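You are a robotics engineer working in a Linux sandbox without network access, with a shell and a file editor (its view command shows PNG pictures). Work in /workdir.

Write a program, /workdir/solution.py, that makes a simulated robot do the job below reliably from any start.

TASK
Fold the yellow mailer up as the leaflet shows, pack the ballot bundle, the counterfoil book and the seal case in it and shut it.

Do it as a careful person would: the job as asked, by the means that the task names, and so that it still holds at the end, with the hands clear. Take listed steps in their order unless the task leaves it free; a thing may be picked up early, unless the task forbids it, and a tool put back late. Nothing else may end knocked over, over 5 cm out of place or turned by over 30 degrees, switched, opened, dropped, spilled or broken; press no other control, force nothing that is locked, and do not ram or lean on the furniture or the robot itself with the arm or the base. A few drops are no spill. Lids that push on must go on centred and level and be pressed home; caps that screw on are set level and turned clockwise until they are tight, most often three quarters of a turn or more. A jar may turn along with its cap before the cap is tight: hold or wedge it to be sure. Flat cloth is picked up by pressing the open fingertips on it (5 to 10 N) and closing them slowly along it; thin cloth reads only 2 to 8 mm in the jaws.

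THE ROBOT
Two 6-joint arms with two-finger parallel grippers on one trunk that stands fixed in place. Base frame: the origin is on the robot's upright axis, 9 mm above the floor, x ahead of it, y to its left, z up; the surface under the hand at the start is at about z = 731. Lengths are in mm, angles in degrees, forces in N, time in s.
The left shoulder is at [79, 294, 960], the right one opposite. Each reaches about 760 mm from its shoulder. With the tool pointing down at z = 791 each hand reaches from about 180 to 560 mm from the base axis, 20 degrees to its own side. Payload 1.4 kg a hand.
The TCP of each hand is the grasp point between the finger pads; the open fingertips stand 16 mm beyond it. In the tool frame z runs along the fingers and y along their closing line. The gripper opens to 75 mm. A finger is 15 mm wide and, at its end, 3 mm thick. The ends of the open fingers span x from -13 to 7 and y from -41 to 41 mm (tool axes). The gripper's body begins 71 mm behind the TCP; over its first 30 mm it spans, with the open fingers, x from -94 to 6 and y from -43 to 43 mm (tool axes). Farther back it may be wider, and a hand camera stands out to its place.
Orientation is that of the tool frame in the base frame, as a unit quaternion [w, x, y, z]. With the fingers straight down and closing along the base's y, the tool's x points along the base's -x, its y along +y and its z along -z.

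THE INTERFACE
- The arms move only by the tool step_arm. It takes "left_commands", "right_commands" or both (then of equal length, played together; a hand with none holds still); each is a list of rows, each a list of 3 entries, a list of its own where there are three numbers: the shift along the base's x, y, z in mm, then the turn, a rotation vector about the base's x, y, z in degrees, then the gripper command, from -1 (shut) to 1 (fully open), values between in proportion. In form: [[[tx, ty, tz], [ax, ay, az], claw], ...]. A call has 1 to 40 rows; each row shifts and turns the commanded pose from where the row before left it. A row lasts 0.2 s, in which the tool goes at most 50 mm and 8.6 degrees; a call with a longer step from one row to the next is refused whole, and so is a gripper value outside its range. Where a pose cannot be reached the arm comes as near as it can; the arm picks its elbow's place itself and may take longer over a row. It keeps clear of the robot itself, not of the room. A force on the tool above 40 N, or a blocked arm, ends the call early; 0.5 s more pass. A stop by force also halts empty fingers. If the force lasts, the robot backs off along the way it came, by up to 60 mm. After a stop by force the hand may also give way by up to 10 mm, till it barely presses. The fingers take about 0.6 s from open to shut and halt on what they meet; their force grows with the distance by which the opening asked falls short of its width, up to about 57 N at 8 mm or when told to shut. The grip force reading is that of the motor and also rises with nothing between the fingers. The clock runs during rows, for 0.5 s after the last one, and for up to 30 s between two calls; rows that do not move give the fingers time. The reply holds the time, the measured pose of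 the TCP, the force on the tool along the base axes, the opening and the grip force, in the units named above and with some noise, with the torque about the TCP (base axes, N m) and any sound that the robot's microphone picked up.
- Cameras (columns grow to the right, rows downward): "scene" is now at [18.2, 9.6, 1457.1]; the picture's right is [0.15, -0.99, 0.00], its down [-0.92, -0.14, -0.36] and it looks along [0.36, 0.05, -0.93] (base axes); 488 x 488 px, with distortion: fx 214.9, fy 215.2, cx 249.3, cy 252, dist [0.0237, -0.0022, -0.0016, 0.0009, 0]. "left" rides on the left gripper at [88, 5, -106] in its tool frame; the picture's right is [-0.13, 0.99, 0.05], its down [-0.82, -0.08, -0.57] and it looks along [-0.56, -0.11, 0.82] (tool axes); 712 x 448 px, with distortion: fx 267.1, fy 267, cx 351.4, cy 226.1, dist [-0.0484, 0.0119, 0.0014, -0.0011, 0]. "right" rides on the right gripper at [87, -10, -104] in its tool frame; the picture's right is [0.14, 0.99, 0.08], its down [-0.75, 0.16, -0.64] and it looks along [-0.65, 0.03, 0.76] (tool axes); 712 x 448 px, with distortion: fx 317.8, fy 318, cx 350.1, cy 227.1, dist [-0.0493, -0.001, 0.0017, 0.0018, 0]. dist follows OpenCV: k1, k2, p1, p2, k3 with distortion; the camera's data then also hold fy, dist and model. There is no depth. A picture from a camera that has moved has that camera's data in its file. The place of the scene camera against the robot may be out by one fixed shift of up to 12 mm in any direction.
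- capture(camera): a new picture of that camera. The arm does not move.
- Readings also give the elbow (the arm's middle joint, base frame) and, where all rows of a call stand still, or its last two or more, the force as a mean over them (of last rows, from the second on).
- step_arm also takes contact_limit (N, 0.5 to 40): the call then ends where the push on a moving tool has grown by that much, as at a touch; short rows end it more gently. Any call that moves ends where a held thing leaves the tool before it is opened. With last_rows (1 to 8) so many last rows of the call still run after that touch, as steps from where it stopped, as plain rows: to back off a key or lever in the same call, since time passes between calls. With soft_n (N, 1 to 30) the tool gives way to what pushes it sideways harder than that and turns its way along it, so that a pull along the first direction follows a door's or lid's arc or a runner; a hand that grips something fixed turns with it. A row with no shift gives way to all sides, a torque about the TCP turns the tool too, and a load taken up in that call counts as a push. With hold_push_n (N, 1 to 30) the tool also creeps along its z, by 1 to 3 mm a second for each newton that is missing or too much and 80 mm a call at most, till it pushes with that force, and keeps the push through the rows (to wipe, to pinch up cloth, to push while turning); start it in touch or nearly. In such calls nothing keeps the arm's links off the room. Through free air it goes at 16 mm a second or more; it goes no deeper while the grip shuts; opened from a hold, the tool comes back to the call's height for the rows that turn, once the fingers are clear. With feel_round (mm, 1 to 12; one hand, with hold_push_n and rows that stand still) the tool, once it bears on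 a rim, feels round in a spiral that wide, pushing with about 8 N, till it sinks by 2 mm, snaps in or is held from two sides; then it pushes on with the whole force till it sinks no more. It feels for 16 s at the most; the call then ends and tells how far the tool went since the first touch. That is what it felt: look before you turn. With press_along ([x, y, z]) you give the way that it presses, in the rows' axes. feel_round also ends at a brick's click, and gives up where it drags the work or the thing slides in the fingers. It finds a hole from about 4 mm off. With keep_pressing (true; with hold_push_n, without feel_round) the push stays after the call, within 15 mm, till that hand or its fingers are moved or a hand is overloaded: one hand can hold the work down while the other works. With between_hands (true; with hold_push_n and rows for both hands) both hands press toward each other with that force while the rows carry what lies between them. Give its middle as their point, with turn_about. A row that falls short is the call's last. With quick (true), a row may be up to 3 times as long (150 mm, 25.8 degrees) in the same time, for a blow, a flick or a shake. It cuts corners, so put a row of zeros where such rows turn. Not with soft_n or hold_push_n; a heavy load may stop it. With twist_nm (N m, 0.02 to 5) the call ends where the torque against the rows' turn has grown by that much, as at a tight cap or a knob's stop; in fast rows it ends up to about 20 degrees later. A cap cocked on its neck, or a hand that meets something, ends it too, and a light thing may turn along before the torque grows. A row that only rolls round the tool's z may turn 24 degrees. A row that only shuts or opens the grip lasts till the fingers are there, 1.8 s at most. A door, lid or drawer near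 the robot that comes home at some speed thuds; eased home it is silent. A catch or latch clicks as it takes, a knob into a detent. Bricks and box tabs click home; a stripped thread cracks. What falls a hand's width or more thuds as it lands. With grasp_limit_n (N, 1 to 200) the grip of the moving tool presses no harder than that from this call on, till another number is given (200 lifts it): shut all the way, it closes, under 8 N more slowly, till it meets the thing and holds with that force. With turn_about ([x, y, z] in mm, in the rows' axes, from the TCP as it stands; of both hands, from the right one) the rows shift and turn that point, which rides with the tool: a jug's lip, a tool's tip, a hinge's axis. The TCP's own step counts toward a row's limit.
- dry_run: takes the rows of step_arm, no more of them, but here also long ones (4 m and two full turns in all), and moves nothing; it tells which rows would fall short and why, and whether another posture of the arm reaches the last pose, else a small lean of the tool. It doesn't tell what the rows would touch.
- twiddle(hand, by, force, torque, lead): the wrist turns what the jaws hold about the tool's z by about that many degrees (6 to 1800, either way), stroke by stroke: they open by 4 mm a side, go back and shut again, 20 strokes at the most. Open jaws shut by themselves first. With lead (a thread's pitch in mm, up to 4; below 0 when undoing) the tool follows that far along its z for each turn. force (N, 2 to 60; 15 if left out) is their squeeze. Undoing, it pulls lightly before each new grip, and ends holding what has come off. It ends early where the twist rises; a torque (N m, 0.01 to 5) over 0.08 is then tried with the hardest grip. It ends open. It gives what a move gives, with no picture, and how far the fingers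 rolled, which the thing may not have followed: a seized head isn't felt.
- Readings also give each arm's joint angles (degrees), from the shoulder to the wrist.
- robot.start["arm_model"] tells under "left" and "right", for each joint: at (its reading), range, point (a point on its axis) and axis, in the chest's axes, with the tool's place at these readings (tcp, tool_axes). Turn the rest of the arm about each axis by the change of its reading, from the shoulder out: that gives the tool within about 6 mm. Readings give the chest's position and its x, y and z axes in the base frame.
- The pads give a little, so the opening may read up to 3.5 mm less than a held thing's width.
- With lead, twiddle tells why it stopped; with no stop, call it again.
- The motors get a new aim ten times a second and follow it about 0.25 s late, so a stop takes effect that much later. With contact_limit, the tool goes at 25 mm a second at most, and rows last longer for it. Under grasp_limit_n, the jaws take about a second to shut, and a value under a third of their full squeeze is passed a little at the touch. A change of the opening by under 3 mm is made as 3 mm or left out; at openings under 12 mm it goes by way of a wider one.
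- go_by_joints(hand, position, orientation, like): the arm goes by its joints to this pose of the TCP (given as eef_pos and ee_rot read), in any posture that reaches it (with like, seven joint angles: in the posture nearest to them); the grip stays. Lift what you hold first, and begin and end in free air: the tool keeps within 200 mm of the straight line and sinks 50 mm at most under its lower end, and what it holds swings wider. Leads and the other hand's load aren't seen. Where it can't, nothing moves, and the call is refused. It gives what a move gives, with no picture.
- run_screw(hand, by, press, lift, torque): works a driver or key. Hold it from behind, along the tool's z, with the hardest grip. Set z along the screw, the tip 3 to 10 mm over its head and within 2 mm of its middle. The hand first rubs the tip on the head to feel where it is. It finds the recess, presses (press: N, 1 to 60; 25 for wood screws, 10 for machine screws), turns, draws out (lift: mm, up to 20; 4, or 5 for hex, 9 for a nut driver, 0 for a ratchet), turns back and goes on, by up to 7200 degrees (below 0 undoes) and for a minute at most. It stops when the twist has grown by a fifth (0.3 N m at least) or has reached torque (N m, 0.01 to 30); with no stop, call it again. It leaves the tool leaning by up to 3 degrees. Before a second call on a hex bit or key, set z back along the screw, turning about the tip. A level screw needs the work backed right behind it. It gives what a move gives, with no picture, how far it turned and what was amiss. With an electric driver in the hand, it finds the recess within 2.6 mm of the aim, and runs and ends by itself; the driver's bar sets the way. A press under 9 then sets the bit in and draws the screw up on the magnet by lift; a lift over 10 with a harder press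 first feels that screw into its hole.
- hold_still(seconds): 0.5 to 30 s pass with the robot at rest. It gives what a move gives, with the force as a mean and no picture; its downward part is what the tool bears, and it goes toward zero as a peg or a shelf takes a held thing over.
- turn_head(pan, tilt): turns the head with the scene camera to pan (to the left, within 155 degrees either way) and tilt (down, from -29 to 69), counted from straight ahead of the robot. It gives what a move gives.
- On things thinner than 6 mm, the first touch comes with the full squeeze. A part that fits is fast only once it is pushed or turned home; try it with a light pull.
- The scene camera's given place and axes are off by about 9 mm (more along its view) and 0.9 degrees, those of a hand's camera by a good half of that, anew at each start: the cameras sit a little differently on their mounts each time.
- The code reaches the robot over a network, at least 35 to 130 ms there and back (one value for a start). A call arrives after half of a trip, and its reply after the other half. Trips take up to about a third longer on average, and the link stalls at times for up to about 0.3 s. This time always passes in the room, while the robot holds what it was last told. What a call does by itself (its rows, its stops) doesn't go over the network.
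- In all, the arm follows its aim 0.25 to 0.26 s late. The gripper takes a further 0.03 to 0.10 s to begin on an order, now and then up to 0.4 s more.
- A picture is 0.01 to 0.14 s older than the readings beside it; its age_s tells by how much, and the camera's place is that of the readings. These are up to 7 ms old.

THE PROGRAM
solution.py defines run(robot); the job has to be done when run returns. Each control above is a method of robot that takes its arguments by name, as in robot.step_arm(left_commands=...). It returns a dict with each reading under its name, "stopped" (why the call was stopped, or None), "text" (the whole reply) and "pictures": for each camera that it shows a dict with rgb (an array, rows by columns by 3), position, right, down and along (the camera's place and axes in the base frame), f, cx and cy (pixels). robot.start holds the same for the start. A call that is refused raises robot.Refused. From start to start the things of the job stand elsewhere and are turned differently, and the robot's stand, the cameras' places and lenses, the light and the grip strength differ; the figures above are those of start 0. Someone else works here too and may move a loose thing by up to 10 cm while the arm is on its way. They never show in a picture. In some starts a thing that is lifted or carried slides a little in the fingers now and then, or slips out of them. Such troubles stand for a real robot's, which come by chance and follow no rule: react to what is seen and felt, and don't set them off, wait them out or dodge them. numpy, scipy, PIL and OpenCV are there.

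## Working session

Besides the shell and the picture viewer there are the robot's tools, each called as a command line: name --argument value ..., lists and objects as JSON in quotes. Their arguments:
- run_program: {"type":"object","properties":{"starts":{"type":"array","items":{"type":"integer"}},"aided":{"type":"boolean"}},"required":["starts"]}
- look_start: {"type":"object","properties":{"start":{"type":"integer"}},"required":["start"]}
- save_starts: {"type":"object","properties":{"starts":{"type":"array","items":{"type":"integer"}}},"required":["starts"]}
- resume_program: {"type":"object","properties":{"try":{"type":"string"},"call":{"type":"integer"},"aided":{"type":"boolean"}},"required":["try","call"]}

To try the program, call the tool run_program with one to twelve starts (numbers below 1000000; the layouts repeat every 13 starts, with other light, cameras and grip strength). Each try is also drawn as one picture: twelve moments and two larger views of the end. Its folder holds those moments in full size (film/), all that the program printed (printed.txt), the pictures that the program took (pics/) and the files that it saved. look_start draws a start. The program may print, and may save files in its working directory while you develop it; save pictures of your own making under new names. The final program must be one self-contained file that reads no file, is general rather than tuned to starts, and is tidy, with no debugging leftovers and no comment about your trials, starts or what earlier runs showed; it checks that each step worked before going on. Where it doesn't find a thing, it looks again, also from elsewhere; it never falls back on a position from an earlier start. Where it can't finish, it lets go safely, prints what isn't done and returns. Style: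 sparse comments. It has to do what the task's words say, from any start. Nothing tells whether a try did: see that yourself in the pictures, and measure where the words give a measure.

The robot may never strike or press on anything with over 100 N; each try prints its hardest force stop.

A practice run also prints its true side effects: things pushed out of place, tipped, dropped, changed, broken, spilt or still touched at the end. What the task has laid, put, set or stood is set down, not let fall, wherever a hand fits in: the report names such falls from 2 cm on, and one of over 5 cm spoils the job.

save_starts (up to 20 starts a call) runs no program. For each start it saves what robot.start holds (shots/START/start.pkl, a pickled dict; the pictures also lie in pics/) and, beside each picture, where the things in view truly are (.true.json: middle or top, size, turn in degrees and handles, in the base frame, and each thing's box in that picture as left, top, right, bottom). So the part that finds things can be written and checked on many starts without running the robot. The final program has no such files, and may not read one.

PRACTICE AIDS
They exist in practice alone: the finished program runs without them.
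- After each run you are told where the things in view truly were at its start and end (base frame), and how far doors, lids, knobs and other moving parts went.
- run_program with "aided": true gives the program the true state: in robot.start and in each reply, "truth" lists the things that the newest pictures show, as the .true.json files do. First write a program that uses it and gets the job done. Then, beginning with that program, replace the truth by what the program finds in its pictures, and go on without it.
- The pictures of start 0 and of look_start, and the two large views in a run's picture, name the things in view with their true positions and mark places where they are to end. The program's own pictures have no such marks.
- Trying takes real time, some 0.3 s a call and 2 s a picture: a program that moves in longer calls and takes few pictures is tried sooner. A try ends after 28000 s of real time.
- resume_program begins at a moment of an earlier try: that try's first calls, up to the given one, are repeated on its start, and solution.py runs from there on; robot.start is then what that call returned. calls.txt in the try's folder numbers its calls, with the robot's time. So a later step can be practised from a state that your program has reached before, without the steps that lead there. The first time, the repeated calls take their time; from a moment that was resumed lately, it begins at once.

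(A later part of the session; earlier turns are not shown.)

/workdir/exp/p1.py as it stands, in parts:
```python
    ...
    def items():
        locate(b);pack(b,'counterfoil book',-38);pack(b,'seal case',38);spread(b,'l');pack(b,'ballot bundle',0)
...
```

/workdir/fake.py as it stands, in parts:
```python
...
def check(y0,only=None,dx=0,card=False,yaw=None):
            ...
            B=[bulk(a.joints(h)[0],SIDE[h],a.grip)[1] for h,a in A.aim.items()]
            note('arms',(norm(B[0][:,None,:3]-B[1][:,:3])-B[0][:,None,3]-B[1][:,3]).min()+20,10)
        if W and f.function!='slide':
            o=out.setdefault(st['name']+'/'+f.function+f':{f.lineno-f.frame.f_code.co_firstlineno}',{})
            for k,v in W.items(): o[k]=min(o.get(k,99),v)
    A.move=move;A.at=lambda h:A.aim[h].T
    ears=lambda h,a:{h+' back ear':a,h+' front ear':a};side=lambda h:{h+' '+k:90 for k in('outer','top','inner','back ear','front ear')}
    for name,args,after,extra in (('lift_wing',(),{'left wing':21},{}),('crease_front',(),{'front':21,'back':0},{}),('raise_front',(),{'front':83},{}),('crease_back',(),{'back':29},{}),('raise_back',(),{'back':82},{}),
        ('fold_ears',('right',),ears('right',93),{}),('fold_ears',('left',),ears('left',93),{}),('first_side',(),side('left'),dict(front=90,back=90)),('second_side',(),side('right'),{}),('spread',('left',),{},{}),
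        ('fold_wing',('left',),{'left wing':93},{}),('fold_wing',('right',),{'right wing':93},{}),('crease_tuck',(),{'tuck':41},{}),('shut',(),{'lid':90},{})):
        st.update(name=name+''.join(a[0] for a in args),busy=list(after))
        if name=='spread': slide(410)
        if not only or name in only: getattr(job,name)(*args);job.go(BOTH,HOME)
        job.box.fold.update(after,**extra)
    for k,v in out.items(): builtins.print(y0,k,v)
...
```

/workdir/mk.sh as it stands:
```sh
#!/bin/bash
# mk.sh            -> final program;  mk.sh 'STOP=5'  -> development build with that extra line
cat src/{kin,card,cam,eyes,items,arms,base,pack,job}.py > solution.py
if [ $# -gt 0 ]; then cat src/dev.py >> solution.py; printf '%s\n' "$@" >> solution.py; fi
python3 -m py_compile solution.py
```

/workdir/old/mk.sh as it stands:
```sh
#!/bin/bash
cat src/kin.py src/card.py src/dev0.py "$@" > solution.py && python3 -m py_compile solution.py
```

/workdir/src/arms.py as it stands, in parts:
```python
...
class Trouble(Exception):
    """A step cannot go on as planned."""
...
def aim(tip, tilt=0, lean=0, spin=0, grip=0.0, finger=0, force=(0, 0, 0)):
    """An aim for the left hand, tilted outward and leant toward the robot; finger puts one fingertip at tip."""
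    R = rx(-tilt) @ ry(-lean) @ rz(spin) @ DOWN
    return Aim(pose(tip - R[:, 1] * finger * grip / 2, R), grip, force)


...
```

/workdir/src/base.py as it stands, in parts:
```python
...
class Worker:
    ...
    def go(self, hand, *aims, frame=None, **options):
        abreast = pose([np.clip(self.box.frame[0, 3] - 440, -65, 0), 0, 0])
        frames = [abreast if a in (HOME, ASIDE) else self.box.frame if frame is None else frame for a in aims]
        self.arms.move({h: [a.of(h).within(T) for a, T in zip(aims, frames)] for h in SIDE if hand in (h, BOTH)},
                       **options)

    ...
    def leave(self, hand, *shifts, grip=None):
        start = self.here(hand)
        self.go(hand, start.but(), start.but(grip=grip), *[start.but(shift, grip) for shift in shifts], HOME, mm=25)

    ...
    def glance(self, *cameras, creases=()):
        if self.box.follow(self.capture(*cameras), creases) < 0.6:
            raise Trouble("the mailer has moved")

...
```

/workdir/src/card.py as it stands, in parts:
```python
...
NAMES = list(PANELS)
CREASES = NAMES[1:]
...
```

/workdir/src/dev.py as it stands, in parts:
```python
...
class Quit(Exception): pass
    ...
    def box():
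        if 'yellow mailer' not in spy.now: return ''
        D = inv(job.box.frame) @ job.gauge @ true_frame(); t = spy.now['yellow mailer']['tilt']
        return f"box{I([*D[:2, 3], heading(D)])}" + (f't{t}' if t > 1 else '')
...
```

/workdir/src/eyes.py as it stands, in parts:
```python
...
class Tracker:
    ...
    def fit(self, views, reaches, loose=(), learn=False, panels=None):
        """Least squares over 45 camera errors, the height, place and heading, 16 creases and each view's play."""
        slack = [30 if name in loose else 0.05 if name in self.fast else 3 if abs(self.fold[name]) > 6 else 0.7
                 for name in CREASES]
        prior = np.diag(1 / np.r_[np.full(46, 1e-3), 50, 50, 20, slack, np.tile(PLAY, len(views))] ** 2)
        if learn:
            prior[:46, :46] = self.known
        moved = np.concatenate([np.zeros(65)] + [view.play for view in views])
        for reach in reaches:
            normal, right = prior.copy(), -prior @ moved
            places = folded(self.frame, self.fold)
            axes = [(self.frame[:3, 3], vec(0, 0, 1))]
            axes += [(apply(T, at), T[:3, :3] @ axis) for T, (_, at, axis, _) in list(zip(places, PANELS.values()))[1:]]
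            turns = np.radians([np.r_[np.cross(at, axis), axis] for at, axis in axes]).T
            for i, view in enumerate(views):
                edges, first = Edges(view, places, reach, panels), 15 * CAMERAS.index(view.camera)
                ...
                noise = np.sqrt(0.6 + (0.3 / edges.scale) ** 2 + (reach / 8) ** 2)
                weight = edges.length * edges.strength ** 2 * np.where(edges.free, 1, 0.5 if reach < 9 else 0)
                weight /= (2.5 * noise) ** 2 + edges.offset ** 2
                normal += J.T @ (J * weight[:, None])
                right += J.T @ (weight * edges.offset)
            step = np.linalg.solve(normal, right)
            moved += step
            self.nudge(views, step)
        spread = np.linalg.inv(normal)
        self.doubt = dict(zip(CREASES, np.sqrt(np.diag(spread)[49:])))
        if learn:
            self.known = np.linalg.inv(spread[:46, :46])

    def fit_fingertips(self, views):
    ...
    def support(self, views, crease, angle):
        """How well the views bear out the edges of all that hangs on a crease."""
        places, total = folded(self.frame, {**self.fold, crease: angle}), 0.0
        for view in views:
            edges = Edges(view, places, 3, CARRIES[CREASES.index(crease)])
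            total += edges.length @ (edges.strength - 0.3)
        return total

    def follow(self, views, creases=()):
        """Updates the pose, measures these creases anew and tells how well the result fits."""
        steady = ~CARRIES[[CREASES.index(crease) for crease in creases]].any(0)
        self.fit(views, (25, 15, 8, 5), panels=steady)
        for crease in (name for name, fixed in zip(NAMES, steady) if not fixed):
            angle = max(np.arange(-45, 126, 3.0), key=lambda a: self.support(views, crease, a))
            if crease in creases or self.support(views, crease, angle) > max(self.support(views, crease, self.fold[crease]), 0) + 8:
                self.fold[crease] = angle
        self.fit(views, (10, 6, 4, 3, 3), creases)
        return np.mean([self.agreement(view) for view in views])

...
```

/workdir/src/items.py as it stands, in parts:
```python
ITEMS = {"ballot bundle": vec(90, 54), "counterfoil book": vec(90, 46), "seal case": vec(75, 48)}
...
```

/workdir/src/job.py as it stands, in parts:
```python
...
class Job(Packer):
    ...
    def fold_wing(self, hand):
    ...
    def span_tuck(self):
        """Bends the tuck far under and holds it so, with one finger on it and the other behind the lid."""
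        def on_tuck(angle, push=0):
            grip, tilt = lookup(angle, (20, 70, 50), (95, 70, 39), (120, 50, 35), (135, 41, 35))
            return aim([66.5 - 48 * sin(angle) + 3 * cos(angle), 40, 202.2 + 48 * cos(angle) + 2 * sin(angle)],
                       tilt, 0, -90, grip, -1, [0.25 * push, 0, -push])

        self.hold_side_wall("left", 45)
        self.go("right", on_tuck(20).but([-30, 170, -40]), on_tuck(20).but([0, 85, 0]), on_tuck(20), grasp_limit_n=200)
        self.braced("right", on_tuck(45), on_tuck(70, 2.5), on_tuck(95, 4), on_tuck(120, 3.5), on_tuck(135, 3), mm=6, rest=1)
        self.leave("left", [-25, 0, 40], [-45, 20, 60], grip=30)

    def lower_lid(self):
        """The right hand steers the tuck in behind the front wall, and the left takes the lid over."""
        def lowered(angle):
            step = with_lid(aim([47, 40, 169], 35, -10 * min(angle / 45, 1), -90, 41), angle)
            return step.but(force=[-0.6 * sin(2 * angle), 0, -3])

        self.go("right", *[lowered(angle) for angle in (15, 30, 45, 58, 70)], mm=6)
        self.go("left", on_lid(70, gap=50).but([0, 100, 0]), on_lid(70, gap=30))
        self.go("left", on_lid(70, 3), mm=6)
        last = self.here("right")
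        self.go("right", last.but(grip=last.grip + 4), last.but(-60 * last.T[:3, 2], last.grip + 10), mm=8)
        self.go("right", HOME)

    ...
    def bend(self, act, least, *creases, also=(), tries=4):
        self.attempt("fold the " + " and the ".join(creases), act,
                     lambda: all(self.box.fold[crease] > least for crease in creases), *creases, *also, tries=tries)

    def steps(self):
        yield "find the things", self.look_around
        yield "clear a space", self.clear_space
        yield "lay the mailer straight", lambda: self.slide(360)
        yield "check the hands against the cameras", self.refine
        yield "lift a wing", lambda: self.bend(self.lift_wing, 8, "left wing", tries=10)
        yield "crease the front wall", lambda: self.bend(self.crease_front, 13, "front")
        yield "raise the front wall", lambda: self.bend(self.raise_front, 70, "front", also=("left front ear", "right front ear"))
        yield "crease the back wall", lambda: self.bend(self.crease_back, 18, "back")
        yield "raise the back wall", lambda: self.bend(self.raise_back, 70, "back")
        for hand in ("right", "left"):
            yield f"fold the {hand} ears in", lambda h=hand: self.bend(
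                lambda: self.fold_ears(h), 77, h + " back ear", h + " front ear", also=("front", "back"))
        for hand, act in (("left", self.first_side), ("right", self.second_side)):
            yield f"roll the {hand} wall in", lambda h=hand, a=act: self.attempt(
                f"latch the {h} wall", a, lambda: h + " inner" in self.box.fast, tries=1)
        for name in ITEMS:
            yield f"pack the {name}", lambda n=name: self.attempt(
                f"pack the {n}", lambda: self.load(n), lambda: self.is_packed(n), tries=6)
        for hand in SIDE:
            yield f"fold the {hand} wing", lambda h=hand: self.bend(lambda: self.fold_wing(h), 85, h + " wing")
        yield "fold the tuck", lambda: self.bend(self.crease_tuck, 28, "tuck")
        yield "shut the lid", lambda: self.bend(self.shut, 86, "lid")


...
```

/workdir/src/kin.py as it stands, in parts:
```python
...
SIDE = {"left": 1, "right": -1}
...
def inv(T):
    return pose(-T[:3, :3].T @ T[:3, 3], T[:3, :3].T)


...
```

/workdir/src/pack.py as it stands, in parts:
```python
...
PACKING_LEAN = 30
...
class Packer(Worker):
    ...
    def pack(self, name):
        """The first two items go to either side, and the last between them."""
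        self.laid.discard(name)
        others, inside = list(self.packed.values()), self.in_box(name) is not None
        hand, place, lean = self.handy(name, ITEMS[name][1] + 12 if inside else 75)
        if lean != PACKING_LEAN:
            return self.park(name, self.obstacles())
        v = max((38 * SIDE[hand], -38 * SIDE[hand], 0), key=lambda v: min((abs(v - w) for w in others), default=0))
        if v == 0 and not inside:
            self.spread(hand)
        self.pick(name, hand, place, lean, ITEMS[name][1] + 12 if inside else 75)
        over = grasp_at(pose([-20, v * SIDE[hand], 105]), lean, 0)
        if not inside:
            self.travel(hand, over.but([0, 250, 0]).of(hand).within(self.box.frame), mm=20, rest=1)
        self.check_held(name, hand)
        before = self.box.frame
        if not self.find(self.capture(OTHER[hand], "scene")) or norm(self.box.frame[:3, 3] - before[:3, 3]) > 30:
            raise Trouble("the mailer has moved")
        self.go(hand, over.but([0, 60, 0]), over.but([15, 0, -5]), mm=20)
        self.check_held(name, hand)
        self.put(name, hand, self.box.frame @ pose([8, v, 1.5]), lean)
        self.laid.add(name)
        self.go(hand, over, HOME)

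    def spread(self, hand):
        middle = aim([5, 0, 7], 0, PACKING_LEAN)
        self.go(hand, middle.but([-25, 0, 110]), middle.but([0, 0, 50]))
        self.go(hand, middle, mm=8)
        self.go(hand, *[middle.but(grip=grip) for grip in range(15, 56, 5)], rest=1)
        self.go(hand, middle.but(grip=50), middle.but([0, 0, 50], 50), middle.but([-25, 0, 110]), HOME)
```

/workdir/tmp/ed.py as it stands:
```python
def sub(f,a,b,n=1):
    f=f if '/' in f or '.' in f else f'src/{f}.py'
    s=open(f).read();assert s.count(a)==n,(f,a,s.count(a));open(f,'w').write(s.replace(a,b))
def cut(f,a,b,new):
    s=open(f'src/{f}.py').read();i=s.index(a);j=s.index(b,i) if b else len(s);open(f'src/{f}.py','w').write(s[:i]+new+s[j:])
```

View /workdir/tmp/a569.png

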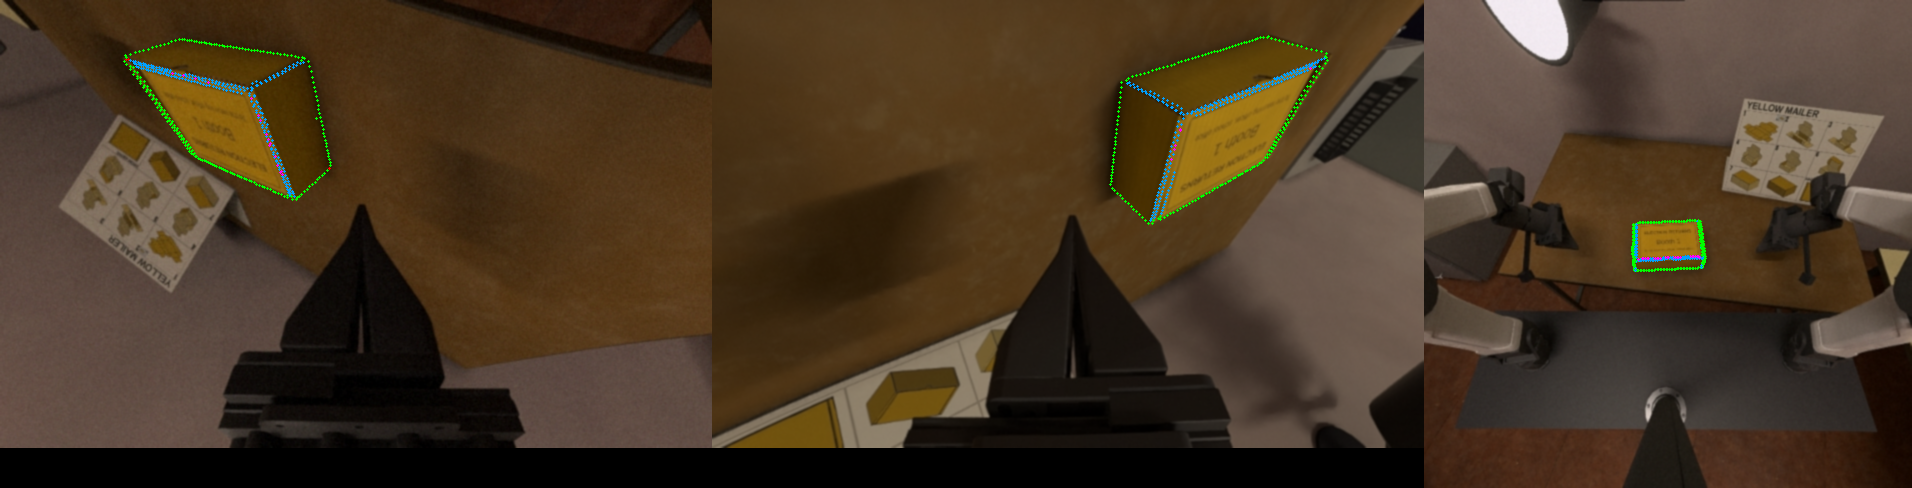

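```bash
cd /workdir && python3 - <<'E'
exec(open('tmp/ed.py').read())
sub('eyes','''        for crease in (name for name, fixed in zip(NAMES, steady) if not fixed):
            angle = max(np.arange(-45, 126, 3.0), key=lambda a: self.support(views, crease, a))
''','''        for crease in (name for name, fixed in zip(NAMES, steady) if not fixed and name not in self.fast):
            angle = max(np.arange(-45, 150 if crease == "tuck" else 126, 3.0), key=lambda a: self.support(views, crease, a))
''')
sub('eyes','''        spread = np.linalg.inv(normal)
        self.doubt = dict(zip(CREASES, np.sqrt(np.diag(spread)[49:])))
        if learn:
            self.known = np.linalg.inv(spread[:46, :46])
''','''        if learn:
            self.known = np.linalg.inv(np.linalg.inv(normal)[:46, :46])
''')
sub('job','''        self.leave("left", [-25, 0, 40], [-45, 20, 60], grip=30)
''','''        self.leave("left", [-25, 0, 40], [-45, 20, 60], grip=30)
        self.glance("left", "right", creases=["tuck"])
        if self.box.fold["tuck"] < 105:
            raise Trouble("the tuck has slipped from the fingers")
''')
sub('job','''        self.go("right", *[lowered(angle) for angle in (15, 30, 45, 58, 70)], mm=6)
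''','''        self.box.fast |= {"tuck", "left wing", "right wing"}
        self.box.fold.update(dict.fromkeys(self.box.fast, 90.0), lid=90.0)
        self.go("right", *[lowered(angle) for angle in (15, 30, 45, 58, 70)], mm=6)
''')
sub('job','self.bend(self.shut, 86, "lid")','self.bend(self.shut, 84, "lid")')
sub('job','self.fold_wing(h), 85','self.fold_wing(h), 87')
sub('pack','''        v = max((38 * SIDE[hand], -38 * SIDE[hand], 0), key=lambda v: min((abs(v - w) for w in others), default=0))
        if v == 0 and not inside:
            self.spread(hand)
''','''        middle = -sum(np.sign(v) * ITEMS[other][1] for other, v in self.packed.items()) / 2 * (len(others) > 1)
        v = max((38 * SIDE[hand], -38 * SIDE[hand], middle), key=lambda v: min((abs(v - w) for w in others), default=0))
        if v == middle and not inside:
            self.spread(hand, middle)
''')
sub('pack','''    def spread(self, hand):
        middle = aim([5, 0, 7], 0, PACKING_LEAN)''','''    def spread(self, hand, v):
        middle = aim([5, v * SIDE[hand], 7], 0, PACKING_LEAN)''')
sub('fake.py',"('spread',('left',),","('spread',('left',0),")
sub('fake.py',"('crease_tuck',(),{'tuck':41},{})","('crease_tuck',(),{'tuck':141},{})")
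E
./mk.sh 'ONCE=3'
```

```text
(no output)
```

run_program --starts '[0,1,3,5,7,9]' --aided true

```text
start 0: the program ran to its end; ended at 449 s after 280 calls; force stops 1, the hardest at 42 N; side effects: none; picture: runs/079_start0/film.png
truly, at the start (base frame, mm): yellow mailer middle [376.0, -17.0, 733.0], turned -98.0 degrees; ballot bundle middle [529.0, 334.0, 739.0], turned 98.0 degrees; yellow mailer inside top [380.0, -18.0, 734.0], turned -98.0 degrees; counterfoil book middle [549.0, -268.0, 739.0], turned 46.0 degrees; seal case middle [283.0, 393.0, 739.0], turned 85.0 degrees; yellow mailer left inner wall middle [406.0, 205.0, 733.0], turned to 0.0 degrees (shut 90.0, open 0.0); yellow mailer left wall top middle [401.0, 166.0, 733.0], turned to 0.0 degrees (shut 90.0, open 0.0); yellow mailer left front ear middle [294.0, 130.0, 733.0], turned to -0.0 degrees (shut 90.0, open 0.0); yellow mailer left outer wall middle [396.0, 126.0, 733.0], turned to 0.0 degrees (shut 90.0, open 0.0); yellow mailer left back ear middle [495.0, 103.0, 733.0], turned to 0.0 degrees (shut 90.0, open 0.0); yellow mailer front wall middle [275.0, -4.0, 733.0], turned to 0.0 degrees (shut 90.0, open 0.0); yellow mailer right inner wall middle [347.0, -240.0, 733.0], turned to 0.0 degrees (shut 90.0, open 0.0); yellow mailer right wall top middle [352.0, -201.0, 733.0], turned to 0.0 degrees (shut 90.0, open 0.0); yellow mailer back wall middle [479.0, -31.0, 733.0], turned to 0.0 degrees (shut 90.0, open 0.0); yellow mailer left lid wing middle [596.0, 79.0, 733.0], turned to 0.0 degrees (shut 90.0, open 0.0); yellow mailer right outer wall middle [357.0, -161.0, 733.0], turned to -0.0 degrees (shut 90.0, open 0.0)
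truly, at the end (base frame, mm): yellow mailer middle [387.0, 12.0, 733.0], turned -89.0 degrees; ballot bundle middle [538.0, 365.0, 739.0], turned -172.0 degrees; yellow mailer inside top [391.0, 12.0, 734.0], turned -89.0 degrees; counterfoil book middle [549.0, -268.0, 739.0], turned 46.0 degrees; seal case middle [283.0, 393.0, 739.0], turned 85.0 degrees; yellow mailer left inner wall middle [382.0, 236.0, 733.0], turned to 0.1 degrees (shut 90.0, open 0.0); yellow mailer left front ear middle [296.0, 140.0, 765.0], turned to -33.6 degrees (shut 90.0, open 0.0); yellow mailer right inner wall middle [393.0, -212.0, 733.0], turned to 0.1 degrees (shut 90.0, open 0.0); yellow mailer left wall top middle [383.0, 197.0, 733.0], turned to -0.1 degrees (shut 90.0, open 0.0); yellow mailer right front ear middle [302.0, -120.0, 765.0], turned to -33.6 degrees (shut 90.0, open 0.0); yellow mailer right wall top middle [392.0, -172.0, 733.0], turned to -0.1 degrees (shut 90.0, open 0.0); yellow mailer left outer wall middle [384.0, 157.0, 733.0], turned to 0.0 degrees (shut 90.0, open 0.0); yellow mailer right outer wall middle [391.0, -133.0, 733.0], turned to 0.0 degrees (shut 90.0, open 0.0); yellow mailer right back ear middle [439.0, -91.0, 776.0], turned to 89.6 degrees (shut 90.0, open 0.0); yellow mailer right lid wing middle [502.0, -109.0, 864.0], turned to -0.0 degrees (shut 90.0, open 0.0); yellow mailer left back ear middle [469.0, 149.0, 764.0], turned to -13.3 degrees (shut 90.0, open 0.0)
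truly, parts that move: yellow mailer left inner wall turns from 90 (shut) to 0 (open) degrees: 0 at the start, 0 to 0.2 on the way, 0.1 at the end; yellow mailer left wall top turns from 90 (shut) to 0 (open) degrees: 0 at the start, -0.2 to 0 on the way, -0.1 at the end; yellow mailer left front ear turns from 90 (shut) to 0 (open) degrees: -0 at the start, -72.2 to 0.3 on the way, -33.6 at the end; yellow mailer left outer wall turns from 90 (shut) to 0 (open) degrees: 0 at the start, 0 to 2.2 on the way, 0 at the end; yellow mailer left back ear turns from 90 (shut) to 0 (open) degrees: 0 at the start, -30 to 0.2 on the way, -13.3 at the end; yellow mailer front wall turns from 90 (shut) to 0 (open) degrees: 0 at the start, 0 to 159.7 on the way, 81 at the end; yellow mailer right inner wall turns from 90 (shut) to 0 (open) degrees: 0 at the start, 0 to 0.3 on the way, 0.1 at the end; yellow mailer right wall top turns from 90 (shut) to 0 (open) degrees: 0 at the start, -0.3 to 0 on the way, -0.1 at the end

start 1: the program ran to its end; ended at 663 s after 345 calls; force stops 1, the hardest at 97 N; side effects: none; picture: runs/079_start1/film.png
truly, at the start (base frame, mm): yellow mailer middle [393.0, -127.0, 733.0], turned -87.0 degrees; ballot bundle middle [598.0, 215.0, 739.0], turned 31.0 degrees; yellow mailer inside top [397.0, -127.0, 734.0], turned -87.0 degrees; counterfoil book middle [619.0, 84.0, 739.0], turned -165.0 degrees; seal case middle [498.0, -422.0, 739.0], turned -43.0 degrees; yellow mailer front wall middle [290.0, -132.0, 733.0], turned to 0.0 degrees (shut 90.0, open 0.0); yellow mailer right front ear middle [298.0, -267.0, 733.0], turned to -0.0 degrees (shut 90.0, open 0.0); yellow mailer right outer wall middle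 [400.0, -272.0, 733.0], turned to -0.0 degrees (shut 90.0, open 0.0); yellow mailer right wall top middle [402.0, -312.0, 733.0], turned to 0.0 degrees (shut 90.0, open 0.0); yellow mailer back wall middle [496.0, -122.0, 733.0], turned to -0.0 degrees (shut 90.0, open 0.0); yellow mailer right back ear middle [501.0, -257.0, 733.0], turned to 0.0 degrees (shut 90.0, open 0.0); yellow mailer right inner wall middle [404.0, -351.0, 733.0], turned to 0.0 degrees (shut 90.0, open 0.0); yellow mailer left front ear middle [285.0, 3.0, 733.0], turned to -0.0 degrees (shut 90.0, open 0.0); yellow mailer left outer wall middle [386.0, 18.0, 733.0], turned to 0.0 degrees (shut 90.0, open 0.0); yellow mailer left back ear middle [488.0, 13.0, 733.0], turned to 0.0 degrees (shut 90.0, open 0.0); yellow mailer left wall top middle [384.0, 58.0, 733.0], turned to 0.0 degrees (shut 90.0, open 0.0)
truly, at the end (base frame, mm): yellow mailer middle [409.0, -7.0, 733.0], turned -110.0 degrees; ballot bundle middle [604.0, 363.0, 739.0], turned 7.0 degrees; yellow mailer inside top [412.0, -8.0, 734.0], turned -110.0 degrees; counterfoil book middle [513.0, 425.0, 739.0], turned -163.0 degrees; seal case middle [498.0, -422.0, 739.0], turned -43.0 degrees; yellow mailer right inner wall middle [333.0, -218.0, 733.0], turned to 0.1 degrees (shut 90.0, open 0.0); yellow mailer right lid wing middle [439.0, -150.0, 871.0], turned to 1.4 degrees (shut 90.0, open 0.0); yellow mailer right wall top middle [346.0, -181.0, 733.0], turned to -0.0 degrees (shut 90.0, open 0.0); yellow mailer right outer wall middle [359.0, -143.0, 733.0], turned to 0.0 degrees (shut 90.0, open 0.0); yellow mailer right back ear middle [410.0, -120.0, 770.0], turned to 87.0 degrees (shut 90.0, open 0.0); yellow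 mailer right front ear middle [335.0, -91.0, 771.0], turned to 90.9 degrees (shut 90.0, open 0.0); yellow mailer left wall top middle [461.0, 138.0, 793.0], turned to 38.9 degrees (shut 90.0, open 0.0); yellow mailer left front ear middle [406.0, 108.0, 771.0], turned to 86.3 degrees (shut 90.0, open 0.0); yellow mailer left inner wall middle [450.0, 107.0, 811.0], turned to 66.2 degrees (shut 90.0, open 0.0); yellow mailer left outer wall middle [453.0, 117.0, 761.0], turned to 51.4 degrees (shut 90.0, open 0.0); yellow mailer left lid wing middle [515.0, 86.0, 872.0], turned to 19.7 degrees (shut 90.0, open 0.0)
truly, parts that move: yellow mailer front wall turns from 90 (shut) to 0 (open) degrees: 0 at the start, 0 to 147.1 on the way, 83.2 at the end; yellow mailer right front ear turns from 90 (shut) to 0 (open) degrees: -0 at the start, -22.6 to 171.8 on the way, 90.9 at the end; yellow mailer right outer wall turns from 90 (shut) to 0 (open) degrees: -0 at the start, -0 to 1.9 on the way, 0 at the end; yellow mailer right wall top turns from 90 (shut) to 0 (open) degrees: 0 at the start, -0.3 to 0.1 on the way, -0 at the end; yellow mailer back wall turns from 90 (shut) to 0 (open) degrees: -0 at the start, -0.8 to 149.5 on the way, 85.2 at the end; yellow mailer right back ear turns from 90 (shut) to 0 (open) degrees: 0 at the start, -29.8 to 165.2 on the way, 87 at the end; yellow mailer right inner wall turns from 90 (shut) to 0 (open) degrees: 0 at the start, 0 to 0.3 on the way, 0.1 at the end; yellow mailer left front ear turns from 90 (shut) to 0 (open) degrees: -0 at the start, -22.6 to 171.9 on the way, 86.3 at the end

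start 3: the program ran to its end; ended at 606 s after 350 calls; force stops 2, the hardest at 43 N; side effects: returns front is still touched; returns left front ear is still touched; returns left inner is still touched; picture: runs/079_start3/film.png
truly, at the start (base frame, mm): yellow mailer middle [409.0, -86.0, 747.0], turned -80.0 degrees; ballot bundle middle [350.0, 406.0, 753.0], turned 54.0 degrees; yellow mailer inside top [413.0, -85.0, 748.0], turned -80.0 degrees; counterfoil book middle [287.0, -505.0, 753.0], turned 94.0 degrees; seal case middle [588.0, 281.0, 753.0], turned 7.0 degrees; yellow mailer front wall middle [308.0, -103.0, 747.0], turned to 0.0 degrees (shut 90.0, open 0.0); yellow mailer right front ear middle [332.0, -236.0, 747.0], turned to -0.0 degrees (shut 90.0, open 0.0); yellow mailer left inner wall middle [371.0, 135.0, 747.0], turned to 0.0 degrees (shut 90.0, open 0.0); yellow mailer left wall top middle [377.0, 96.0, 747.0], turned to 0.0 degrees (shut 90.0, open 0.0); yellow mailer left front ear middle [286.0, 30.0, 747.0], turned to -0.0 degrees (shut 90.0, open 0.0); yellow mailer left outer wall middle [384.0, 57.0, 747.0], turned to 0.0 degrees (shut 90.0, open 0.0); yellow mailer right outer wall middle [433.0, -229.0, 747.0], turned to -0.0 degrees (shut 90.0, open 0.0); yellow mailer right wall top middle [440.0, -268.0, 747.0], turned to 0.0 degrees (shut 90.0, open 0.0); yellow mailer right inner wall middle [447.0, -307.0, 747.0], turned to 0.0 degrees (shut 90.0, open 0.0); yellow mailer left back ear middle [486.0, 65.0, 747.0], turned to 0.0 degrees (shut 90.0, open 0.0); yellow mailer back wall middle [511.0, -68.0, 747.0], turned to -0.0 degrees (shut 90.0, open 0.0)
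truly, at the end (base frame, mm): yellow mailer middle [227.0, 171.0, 817.0], turned -97.0 degrees; ballot bundle middle [350.0, 437.0, 753.0], turned 27.0 degrees; yellow mailer inside top [228.0, 171.0, 812.0], turned -97.0 degrees; counterfoil book middle [287.0, -505.0, 753.0], turned 94.0 degrees; seal case middle [589.0, 366.0, 753.0], turned 8.0 degrees; yellow mailer left front ear middle [281.0, 269.0, 855.0], turned to 91.3 degrees (shut 90.0, open 0.0); yellow mailer left inner wall middle [314.0, 267.0, 812.0], turned to 74.1 degrees (shut 90.0, open 0.0); yellow mailer left outer wall middle [275.0, 292.0, 815.0], turned to 61.1 degrees (shut 90.0, open 0.0); yellow mailer front wall middle [268.0, 165.0, 884.0], turned to 84.3 degrees (shut 90.0, open 0.0); yellow mailer left lid wing middle [376.0, 276.0, 758.0], turned to 19.8 degrees (shut 90.0, open 0.0); yellow mailer back wall middle [259.0, 167.0, 749.0], turned to 92.0 degrees (shut 90.0, open 0.0); yellow mailer lid middle [359.0, 154.0, 748.0], turned to 2.0 degrees (shut 90.0, open 0.0); yellow mailer right front ear middle [254.0, 62.0, 853.0], turned to 91.3 degrees (shut 90.0, open 0.0); yellow mailer right inner wall middle [202.0, -52.0, 815.0], turned to 1.1 degrees (shut 90.0, open 0.0); yellow mailer tuck flap middle [456.0, 142.0, 748.0], turned to 1.1 degrees (shut 90.0, open 0.0); yellow mailer right back ear middle [245.0, 61.0, 778.0], turned to 86.9 degrees (shut 90.0, open 0.0)
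truly, parts that move: yellow mailer front wall turns from 90 (shut) to 0 (open) degrees: 0 at the start, 0 to 160.5 on the way, 84.3 at the end; yellow mailer right front ear turns from 90 (shut) to 0 (open) degrees: -0 at the start, -74.9 to 171.9 on the way, 91.3 at the end; yellow mailer left inner wall turns from 90 (shut) to 0 (open) degrees: 0 at the start, 0 to 121.7 on the way, 74.1 at the end; yellow mailer left wall top turns from 90 (shut) to 0 (open) degrees: 0 at the start, -0.1 to 64.4 on the way, 39.5 at the end; yellow mailer left front ear turns from 90 (shut) to 0 (open) degrees: -0 at the start, -74.9 to 169 on the way, 91.3 at the end; yellow mailer left outer wall turns from 90 (shut) to 0 (open) degrees: 0 at the start, 0 to 90.4 on the way, 61.1 at the end; yellow mailer right outer wall turns from 90 (shut) to 0 (open) degrees: -0 at the start, -0 to 2.1 on the way, 0.5 at the end; yellow mailer right wall top turns from 90 (shut) to 0 (open) degrees: 0 at the start, -0.3 to 0.8 on the way, 0.8 at the end

start 5: the program ran to its end; ended at 539 s after 336 calls; force stops 2, the hardest at 44 N; side effects: none; picture: runs/079_start5/film.png
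truly, at the start (base frame, mm): yellow mailer middle [403.0, -46.0, 748.0], turned -87.0 degrees; ballot bundle middle [501.0, 243.0, 755.0], turned -57.0 degrees; yellow mailer inside top [407.0, -45.0, 750.0], turned -87.0 degrees; counterfoil book middle [681.0, 256.0, 755.0], turned 109.0 degrees; seal case middle [340.0, -484.0, 755.0], turned 71.0 degrees; yellow mailer left front ear middle [295.0, 84.0, 748.0], turned to -0.0 degrees (shut 90.0, open 0.0); yellow mailer right front ear middle [308.0, -186.0, 748.0], turned to -0.0 degrees (shut 90.0, open 0.0); yellow mailer right outer wall middle [410.0, -190.0, 748.0], turned to 0.0 degrees (shut 90.0, open 0.0); yellow mailer right wall top middle [412.0, -230.0, 748.0], turned to 0.0 degrees (shut 90.0, open 0.0); yellow mailer left outer wall middle [396.0, 99.0, 748.0], turned to 0.0 degrees (shut 90.0, open 0.0); yellow mailer left wall top middle [394.0, 139.0, 748.0], turned to 0.0 degrees (shut 90.0, open 0.0); yellow mailer right inner wall middle [414.0, -270.0, 748.0], turned to 0.0 degrees (shut 90.0, open 0.0); yellow mailer left inner wall middle [392.0, 178.0, 748.0], turned to 0.0 degrees (shut 90.0, open 0.0); yellow mailer front wall middle [300.0, -51.0, 748.0], turned to 0.0 degrees (shut 90.0, open 0.0); yellow mailer right back ear middle [511.0, -175.0, 748.0], turned to 0.0 degrees (shut 90.0, open 0.0); yellow mailer left back ear middle [498.0, 94.0, 748.0], turned to 0.0 degrees (shut 90.0, open 0.0)
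truly, at the end (base frame, mm): yellow mailer middle [388.0, 22.0, 748.0], turned -89.0 degrees; ballot bundle middle [510.0, 430.0, 755.0], turned 16.0 degrees; yellow mailer inside top [392.0, 22.0, 750.0], turned -89.0 degrees; counterfoil book middle [622.0, 374.0, 755.0], turned -172.0 degrees; seal case middle [340.0, -484.0, 755.0], turned 71.0 degrees; yellow mailer left inner wall middle [384.0, 246.0, 748.0], turned to 0.1 degrees (shut 90.0, open 0.0); yellow mailer left front ear middle [298.0, 149.0, 782.0], turned to -36.3 degrees (shut 90.0, open 0.0); yellow mailer right inner wall middle [392.0, -202.0, 748.0], turned to 0.1 degrees (shut 90.0, open 0.0); yellow mailer left wall top middle [385.0, 206.0, 748.0], turned to -0.1 degrees (shut 90.0, open 0.0); yellow mailer right wall top middle [391.0, -163.0, 748.0], turned to -0.1 degrees (shut 90.0, open 0.0); yellow mailer right front ear middle [303.0, -109.0, 782.0], turned to -36.2 degrees (shut 90.0, open 0.0); yellow mailer left outer wall middle [385.0, 167.0, 748.0], turned to 0.0 degrees (shut 90.0, open 0.0); yellow mailer right outer wall middle [391.0, -123.0, 748.0], turned to 0.0 degrees (shut 90.0, open 0.0); yellow mailer right back ear middle [439.0, -83.0, 791.0], turned to 88.5 degrees (shut 90.0, open 0.0); yellow mailer right lid wing middle [500.0, -101.0, 880.0], turned to -0.0 degrees (shut 90.0, open 0.0); yellow mailer left back ear middle [470.0, 157.0, 780.0], turned to -13.9 degrees (shut 90.0, open 0.0)
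truly, parts that move: yellow mailer left front ear turns from 90 (shut) to 0 (open) degrees: -0 at the start, -74.7 to -0 on the way, -36.3 at the end; yellow mailer right front ear turns from 90 (shut) to 0 (open) degrees: -0 at the start, -74.7 to -0 on the way, -36.2 at the end; yellow mailer right outer wall turns from 90 (shut) to 0 (open) degrees: 0 at the start, 0 to 1.8 on the way, 0 at the end; yellow mailer right wall top turns from 90 (shut) to 0 (open) degrees: 0 at the start, -0.3 to 0 on the way, -0.1 at the end; yellow mailer left outer wall turns from 90 (shut) to 0 (open) degrees: 0 at the start, 0 to 1.7 on the way, 0 at the end; yellow mailer left wall top turns from 90 (shut) to 0 (open) degrees: 0 at the start, -0.2 to 0 on the way, -0.1 at the end; yellow mailer right inner wall turns from 90 (shut) to 0 (open) degrees: 0 at the start, 0 to 0.3 on the way, 0.1 at the end; yellow mailer left inner wall turns from 90 (shut) to 0 (open) degrees: 0 at the start, 0 to 0.2 on the way, 0.1 at the end

start 7: the program ran to its end; ended at 494 s after 291 calls; force stops 2, the hardest at 40 N; side effects: none; picture: runs/079_start7/film.png
truly, at the start (base frame, mm): yellow mailer middle [408.0, 133.0, 742.0], turned -112.0 degrees; ballot bundle middle [374.0, -290.0, 749.0], turned 0.0 degrees; yellow mailer inside top [411.0, 132.0, 744.0], turned -112.0 degrees; counterfoil book middle [297.0, 485.0, 749.0], turned 135.0 degrees; seal case middle [449.0, 475.0, 749.0], turned -91.0 degrees; yellow mailer right wall top middle [338.0, -38.0, 742.0], turned to 0.0 degrees (shut 90.0, open 0.0); yellow mailer right front ear middle [262.0, 47.0, 742.0], turned to -0.0 degrees (shut 90.0, open 0.0); yellow mailer right inner wall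 middle [323.0, -74.0, 742.0], turned to 0.0 degrees (shut 90.0, open 0.0); yellow mailer right outer wall middle [353.0, -1.0, 742.0], turned to -0.0 degrees (shut 90.0, open 0.0); yellow mailer right back ear middle [451.0, -30.0, 742.0], turned to 0.0 degrees (shut 90.0, open 0.0); yellow mailer left front ear middle [365.0, 297.0, 742.0], turned to -0.0 degrees (shut 90.0, open 0.0); yellow mailer front wall middle [312.0, 172.0, 742.0], turned to 0.0 degrees (shut 90.0, open 0.0); yellow mailer back wall middle [503.0, 94.0, 742.0], turned to -0.0 degrees (shut 90.0, open 0.0); yellow mailer left outer wall middle [462.0, 267.0, 742.0], turned to 0.0 degrees (shut 90.0, open 0.0); yellow mailer left wall top middle [478.0, 304.0, 742.0], turned to 0.0 degrees (shut 90.0, open 0.0); yellow mailer right lid wing middle [550.0, -60.0, 742.0], turned to 0.0 degrees (shut 90.0, open 0.0)
truly, at the end (base frame, mm): yellow mailer middle [354.0, -47.0, 743.0], turned -84.0 degrees; ballot bundle middle [404.0, -332.0, 749.0], turned 6.0 degrees; yellow mailer inside top [358.0, -46.0, 744.0], turned -84.0 degrees; counterfoil book middle [297.0, 485.0, 749.0], turned 135.0 degrees; seal case middle [449.0, 475.0, 749.0], turned -91.0 degrees; yellow mailer right inner wall middle [379.0, -269.0, 743.0], turned to 0.1 degrees (shut 90.0, open 0.0); yellow mailer right front ear middle [323.0, -165.0, 783.0], turned to 71.6 degrees (shut 90.0, open 0.0); yellow mailer right wall top middle [375.0, -230.0, 743.0], turned to -0.1 degrees (shut 90.0, open 0.0); yellow mailer right outer wall middle [370.0, -191.0, 743.0], turned to 0.0 degrees (shut 90.0, open 0.0); yellow mailer left inner wall middle [330.0, 176.0, 743.0], turned to 0.1 degrees (shut 90.0, open 0.0);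 yellow mailer left wall top middle [334.0, 137.0, 743.0], turned to 0.0 degrees (shut 90.0, open 0.0); yellow mailer right back ear middle [417.0, -145.0, 786.0], turned to 89.6 degrees (shut 90.0, open 0.0); yellow mailer left lid wing middle [447.0, 87.0, 875.0], turned to 24.1 degrees (shut 90.0, open 0.0); yellow mailer left outer wall middle [338.0, 98.0, 743.0], turned to 0.0 degrees (shut 90.0, open 0.0); yellow mailer left back ear middle [394.0, 67.0, 786.0], turned to 83.0 degrees (shut 90.0, open 0.0); yellow mailer left front ear middle [253.0, 74.0, 775.0], turned to -30.6 degrees (shut 90.0, open 0.0)
truly, parts that move: yellow mailer right wall top turns from 90 (shut) to 0 (open) degrees: 0 at the start, -0.3 to 0 on the way, -0.1 at the end; yellow mailer right front ear turns from 90 (shut) to 0 (open) degrees: -0 at the start, -70.5 to 171.9 on the way, 71.6 at the end; yellow mailer right inner wall turns from 90 (shut) to 0 (open) degrees: 0 at the start, 0 to 0.3 on the way, 0.1 at the end; yellow mailer right outer wall turns from 90 (shut) to 0 (open) degrees: -0 at the start, -0 to 2.2 on the way, 0 at the end; yellow mailer right back ear turns from 90 (shut) to 0 (open) degrees: 0 at the start, -30.5 to 169.8 on the way, 89.6 at the end; yellow mailer left front ear turns from 90 (shut) to 0 (open) degrees: -0 at the start, -70.5 to 0.3 on the way, -30.6 at the end; yellow mailer front wall turns from 90 (shut) to 0 (open) degrees: 0 at the start, 0 to 159 on the way, 79.5 at the end; yellow mailer back wall turns from 90 (shut) to 0 (open) degrees: -0 at the start, -0.8 to 149.7 on the way, 68.8 at the end

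start 9: the program ran to its end; ended at 622 s after 353 calls; force stops 1, the hardest at 70 N; side effects: none; picture: runs/079_start9/film.png
truly, at the start (base frame, mm): yellow mailer middle [422.0, -108.0, 741.0], turned 27.0 degrees; ballot bundle middle [462.0, 487.0, 748.0], turned -72.0 degrees; yellow mailer inside top [420.0, -105.0, 743.0], turned 27.0 degrees; counterfoil book middle [482.0, -340.0, 748.0], turned -23.0 degrees; seal case middle [609.0, 348.0, 748.0], turned -116.0 degrees; yellow mailer left outer wall middle [292.0, -173.0, 741.0], turned to -0.0 degrees (shut 90.0, open 0.0); yellow mailer left front ear middle [346.0, -259.0, 741.0], turned to -0.0 degrees (shut 90.0, open 0.0); yellow mailer left wall top middle [256.0, -191.0, 741.0], turned to 0.0 degrees (shut 90.0, open 0.0); yellow mailer front wall middle [468.0, -200.0, 741.0], turned to 0.0 degrees (shut 90.0, open 0.0); yellow mailer left back ear middle [255.0, -78.0, 741.0], turned to 0.0 degrees (shut 90.0, open 0.0); yellow mailer left inner wall middle [221.0, -208.0, 741.0], turned to 0.0 degrees (shut 90.0, open 0.0); yellow mailer back wall middle [376.0, -16.0, 741.0], turned to -0.0 degrees (shut 90.0, open 0.0); yellow mailer tuck flap middle [287.0, 162.0, 741.0], turned to -0.0 degrees (shut 90.0, open 0.0); yellow mailer lid middle [330.0, 75.0, 741.0], turned to -0.0 degrees (shut 90.0, open 0.0); yellow mailer right outer wall middle [551.0, -43.0, 741.0], turned to 0.0 degrees (shut 90.0, open 0.0); yellow mailer left lid wing middle [219.0, 20.0, 741.0], turned to 0.0 degrees (shut 90.0, open 0.0)
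truly, at the end (base frame, mm): yellow mailer middle [212.0, 262.0, 807.0], turned -96.0 degrees; ballot bundle middle [462.0, 487.0, 748.0], turned -72.0 degrees; yellow mailer inside top [214.0, 262.0, 803.0], turned -96.0 degrees; counterfoil book middle [492.0, -343.0, 748.0], turned -5.0 degrees; seal case middle [613.0, 358.0, 748.0], turned -174.0 degrees; yellow mailer front wall middle [238.0, 260.0, 881.0], turned to 84.7 degrees (shut 90.0, open 0.0); yellow mailer right front ear middle [232.0, 155.0, 852.0], turned to 90.4 degrees (shut 90.0, open 0.0); yellow mailer left inner wall middle [302.0, 375.0, 818.0], turned to 68.3 degrees (shut 90.0, open 0.0); yellow mailer lid middle [359.0, 246.0, 741.0], turned to -0.3 degrees (shut 90.0, open 0.0); yellow mailer back wall middle [258.0, 257.0, 741.0], turned to 81.8 degrees (shut 90.0, open 0.0); yellow mailer left outer wall middle [254.0, 390.0, 811.0], turned to 51.2 degrees (shut 90.0, open 0.0); yellow mailer right back ear middle [246.0, 152.0, 771.0], turned to 88.4 degrees (shut 90.0, open 0.0); yellow mailer left lid wing middle [373.0, 369.0, 750.0], turned to 18.1 degrees (shut 90.0, open 0.0); yellow mailer right outer wall middle [197.0, 118.0, 807.0], turned to 0.3 degrees (shut 90.0, open 0.0); yellow mailer right lid wing middle [346.0, 123.0, 742.0], turned to 0.8 degrees (shut 90.0, open 0.0); yellow mailer tuck flap middle [456.0, 236.0, 741.0], turned to 0.5 degrees (shut 90.0, open 0.0)
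truly, parts that move: yellow mailer left outer wall turns from 90 (shut) to 0 (open) degrees: -0 at the start, -0 to 90.5 on the way, 51.2 at the end; yellow mailer left front ear turns from 90 (shut) to 0 (open) degrees: -0 at the start, -24.6 to 171.7 on the way, 88.9 at the end; yellow mailer left wall top turns from 90 (shut) to 0 (open) degrees: 0 at the start, -0.1 to 69.2 on the way, 36.4 at the end; yellow mailer front wall turns from 90 (shut) to 0 (open) degrees: 0 at the start, 0 to 147.9 on the way, 84.7 at the end; yellow mailer left back ear turns from 90 (shut) to 0 (open) degrees: 0 at the start, -29.1 to 156.6 on the way, 83.8 at the end; yellow mailer left inner wall turns from 90 (shut) to 0 (open) degrees: 0 at the start, 0 to 117.4 on the way, 68.3 at the end; yellow mailer back wall turns from 90 (shut) to 0 (open) degrees: -0 at the start, -1 to 149.3 on the way, 81.8 at the end; yellow mailer tuck flap turns from 90 (shut) to 0 (open) degrees: -0 at the start, -0.1 to 0.5 on the way, 0.5 at the end
```

```bash
cd /workdir; for d in runs/079*; do echo "## $d"; grep "^!!\|^FAILED\|^END\|^DONE\|>>\|Error" $d/out.txt | cut -c1-170 | head -20; done
```

```text
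## runs/079_start0
  >> 17 ['left hand out of reach, approached as far as the arm can: row 10 (row 10: joint 4 at its end (1 is at the shoulder); short by 7.0 mm and 6.0 degrees)']
!! put the ballot bundle aside: a pose is out of reach
  >> 20 ['left hand out of reach, approached as far as the arm can: row 1 (row 1: joint 4 at its end (1 is at the shoulder); short by 10.0 mm and 1.0 degrees)']
  >> 22 ['left hand out of reach, approached as far as the arm can: row 1 (row 1: joint 4 at its end (1 is at the shoulder); short by 6.0 mm and 0.0 degrees)']
  >> 205 ['right hand out of reach, approached as far as the arm can: row 16 (row 16: joint 3 at its end (1 is at the shoulder); short by 6.0 mm and 0.0 degrees)']
!! fold the right back ear and the right front ear: a pose is out of reach
  >> 218 ['stopped in row 7 (left hand): the force on the tool passed its limit at 42 N (the readings are from after the stop); the commanded pose is now the measured one
!! slide the mailer: stopped in row 7 (left hand): the force on the tool passed its limit at 42 N (the readings are from after the stop); the commanded pose is now the me
  >> 244 ['right hand out of reach, approached as far as the arm can: row 17 (row 17: joint 3 at its end (1 is at the shoulder); short by 18.0 mm and 0.0 degrees)']
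!! fold the right back ear and the right front ear: a pose is out of reach
  >> 248 ['right hand out of reach, approached as far as the arm can: row 2 (row 2: joint 3 at its end (1 is at the shoulder); short by 11.0 mm and 0.0 degrees)']
  >> 270 ['right hand out of reach, approached as far as the arm can: row 17 (row 17: joint 3 at its end (1 is at the shoulder); short by 27.0 mm and 0.0 degrees)']
!! fold the right back ear and the right front ear: a pose is out of reach
FAILED 9 fold the right ears in could not fold the right back ear and the right front ear
END f=81 b=71 lfe=-34 lbe=-13 lw=23 rfe=-34 rbe=90 wall 500
## runs/079_start1
  >> 261 ['stopped in row 6 (left hand): the held thing left the tool; the commanded pose is now the measured one']
  >> 268 ['stopped in row 1 (left hand): the force on the tool passed its limit at 97 N (the readings are from after the stop); the commanded pose is now the measured one
!! latch the left wall: stopped in row 1 (left hand): the force on the tool passed its limit at 97 N (the readings are from after the stop); the commanded pose is now the
!! latch the left wall: the mailer has moved
!! latch the left wall: the tabs do not click
FAILED 11 roll the left wall in could not latch the left wall
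END f=83 b=85 lfe=86 lbe=86 lo=51 lt=39 li=66 lw=20 rfe=91 rbe=87 wall 831
## runs/079_start3
  >> 22 ['stopped in row 5 (left hand): the held thing left the tool; the commanded pose is now the measured one']
!! put the ballot bundle aside: the ballot bundle is not in the hand
  >> 160 ['stopped in row 1 (left hand): the force on the tool passed its limit at 41 N (the readings are from after the stop); the commanded pose is now the measured one
!! fold the front: stopped in row 1 (left hand): the force on the tool passed its limit at 41 N (the readings are from after the stop); the commanded pose is now the meas
  >> 325 ['stopped in row 5 (left hand): the held thing left the tool; the commanded pose is now the measured one']
  >> 332 ['stopped in row 2 (left hand): the force on the tool passed its limit at 43 N (the readings are from after the stop); the commanded pose is now the measured one
!! latch the left wall: stopped in row 2 (left hand): the force on the tool passed its limit at 43 N (the readings are from after the stop); the commanded pose is now the
FAILED 11 roll the left wall in the mailer is not to be seen
END f=84 b=92 lfe=91 lbe=90 lo=61 lt=40 li=74 lw=20 rfe=91 rbe=87 wall 733
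## runs/079_start5
  >> 248 ['right hand out of reach, approached as far as the arm can: row 16 (row 16: joint 3 at its end (1 is at the shoulder); short by 19.0 mm and 0.0 degrees)']
!! fold the right back ear and the right front ear: a pose is out of reach
  >> 261 ['stopped in row 7 (left hand): the force on the tool passed its limit at 43 N (the readings are from after the stop); the commanded pose is now the measured one
!! slide the mailer: stopped in row 7 (left hand): the force on the tool passed its limit at 43 N (the readings are from after the stop); the commanded pose is now the me
  >> 287 ['right hand out of reach, approached as far as the arm can: row 16 (row 16: joint 3 at its end (1 is at the shoulder); short by 19.0 mm and 0.0 degrees)']
!! fold the right back ear and the right front ear: a pose is out of reach
  >> 300 ['stopped in row 7 (left hand): the force on the tool passed its limit at 44 N (the readings are from after the stop); the commanded pose is now the measured one
!! slide the mailer: stopped in row 7 (left hand): the force on the tool passed its limit at 44 N (the readings are from after the stop); the commanded pose is now the me
  >> 326 ['right hand out of reach, approached as far as the arm can: row 16 (row 16: joint 3 at its end (1 is at the shoulder); short by 15.0 mm and 0.0 degrees)']
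!! fold the right back ear and the right front ear: a pose is out of reach
FAILED 9 fold the right ears in could not fold the right back ear and the right front ear
END f=85 b=72 lfe=-36 lbe=-14 lw=17 rfe=-36 rbe=88 wall 596
## runs/079_start7
  >> 110 ['stopped in row 7 (left hand): the held thing left the tool; the commanded pose is now the measured one']
  >> 202 ['left hand out of reach, approached as far as the arm can: row 16 (row 16: joint 3 at its end (1 is at the shoulder); short by 19.0 mm and 1.0 degrees)']
!! fold the left back ear and the left front ear: a pose is out of reach
  >> 216 ['stopped in row 8 (right hand): the force on the tool passed its limit at 40 N (the readings are from after the stop); the commanded pose is now the measured on
!! slide the mailer: stopped in row 8 (right hand): the force on the tool passed its limit at 40 N (the readings are from after the stop); the commanded pose is now the m
  >> 242 ['left hand out of reach, approached as far as the arm can: row 17 (row 17: joint 3 at its end (1 is at the shoulder); short by 13.0 mm and 0.0 degrees)']
!! fold the left back ear and the left front ear: a pose is out of reach
  >> 245 ['left hand out of reach, approached as far as the arm can: row 2 (row 2: joint 3 at its end (1 is at the shoulder); short by 13.0 mm and 0.0 degrees)']
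  >> 255 ['stopped in row 7 (right hand): the force on the tool passed its limit at 40 N (the readings are from after the stop); the commanded pose is now the measured on
!! slide the mailer: stopped in row 7 (right hand): the force on the tool passed its limit at 40 N (the readings are from after the stop); the commanded pose is now the m
  >> 281 ['left hand out of reach, approached as far as the arm can: row 17 (row 17: joint 3 at its end (1 is at the shoulder); short by 19.0 mm and 0.0 degrees)']
!! fold the left back ear and the left front ear: a pose is out of reach
  >> 284 ['left hand out of reach, approached as far as the arm can: row 2 (row 2: joint 3 at its end (1 is at the shoulder); short by 14.0 mm and 0.0 degrees)']
FAILED 10 fold the left ears in could not fold the left back ear and the left front ear
END f=80 b=69 lfe=-31 lbe=83 lw=24 rfe=72 rbe=90 wall 583
## runs/079_start9
  >> 327 ['stopped in row 14 (left hand): the held thing left the tool; the commanded pose is now the measured one']
  >> 335 ['stopped in row 1 (left hand): the force on the tool passed its limit at 70 N (the readings are from after the stop); the commanded pose is now the measured one
!! latch the left wall: stopped in row 1 (left hand): the force on the tool passed its limit at 70 N (the readings are from after the stop); the commanded pose is now the
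FAILED 11 roll the left wall in the mailer is not to be seen
END f=85 b=82 lfe=89 lbe=84 lo=51 lt=36 li=68 lw=18 rfe=90 rbe=88 wall 768
```

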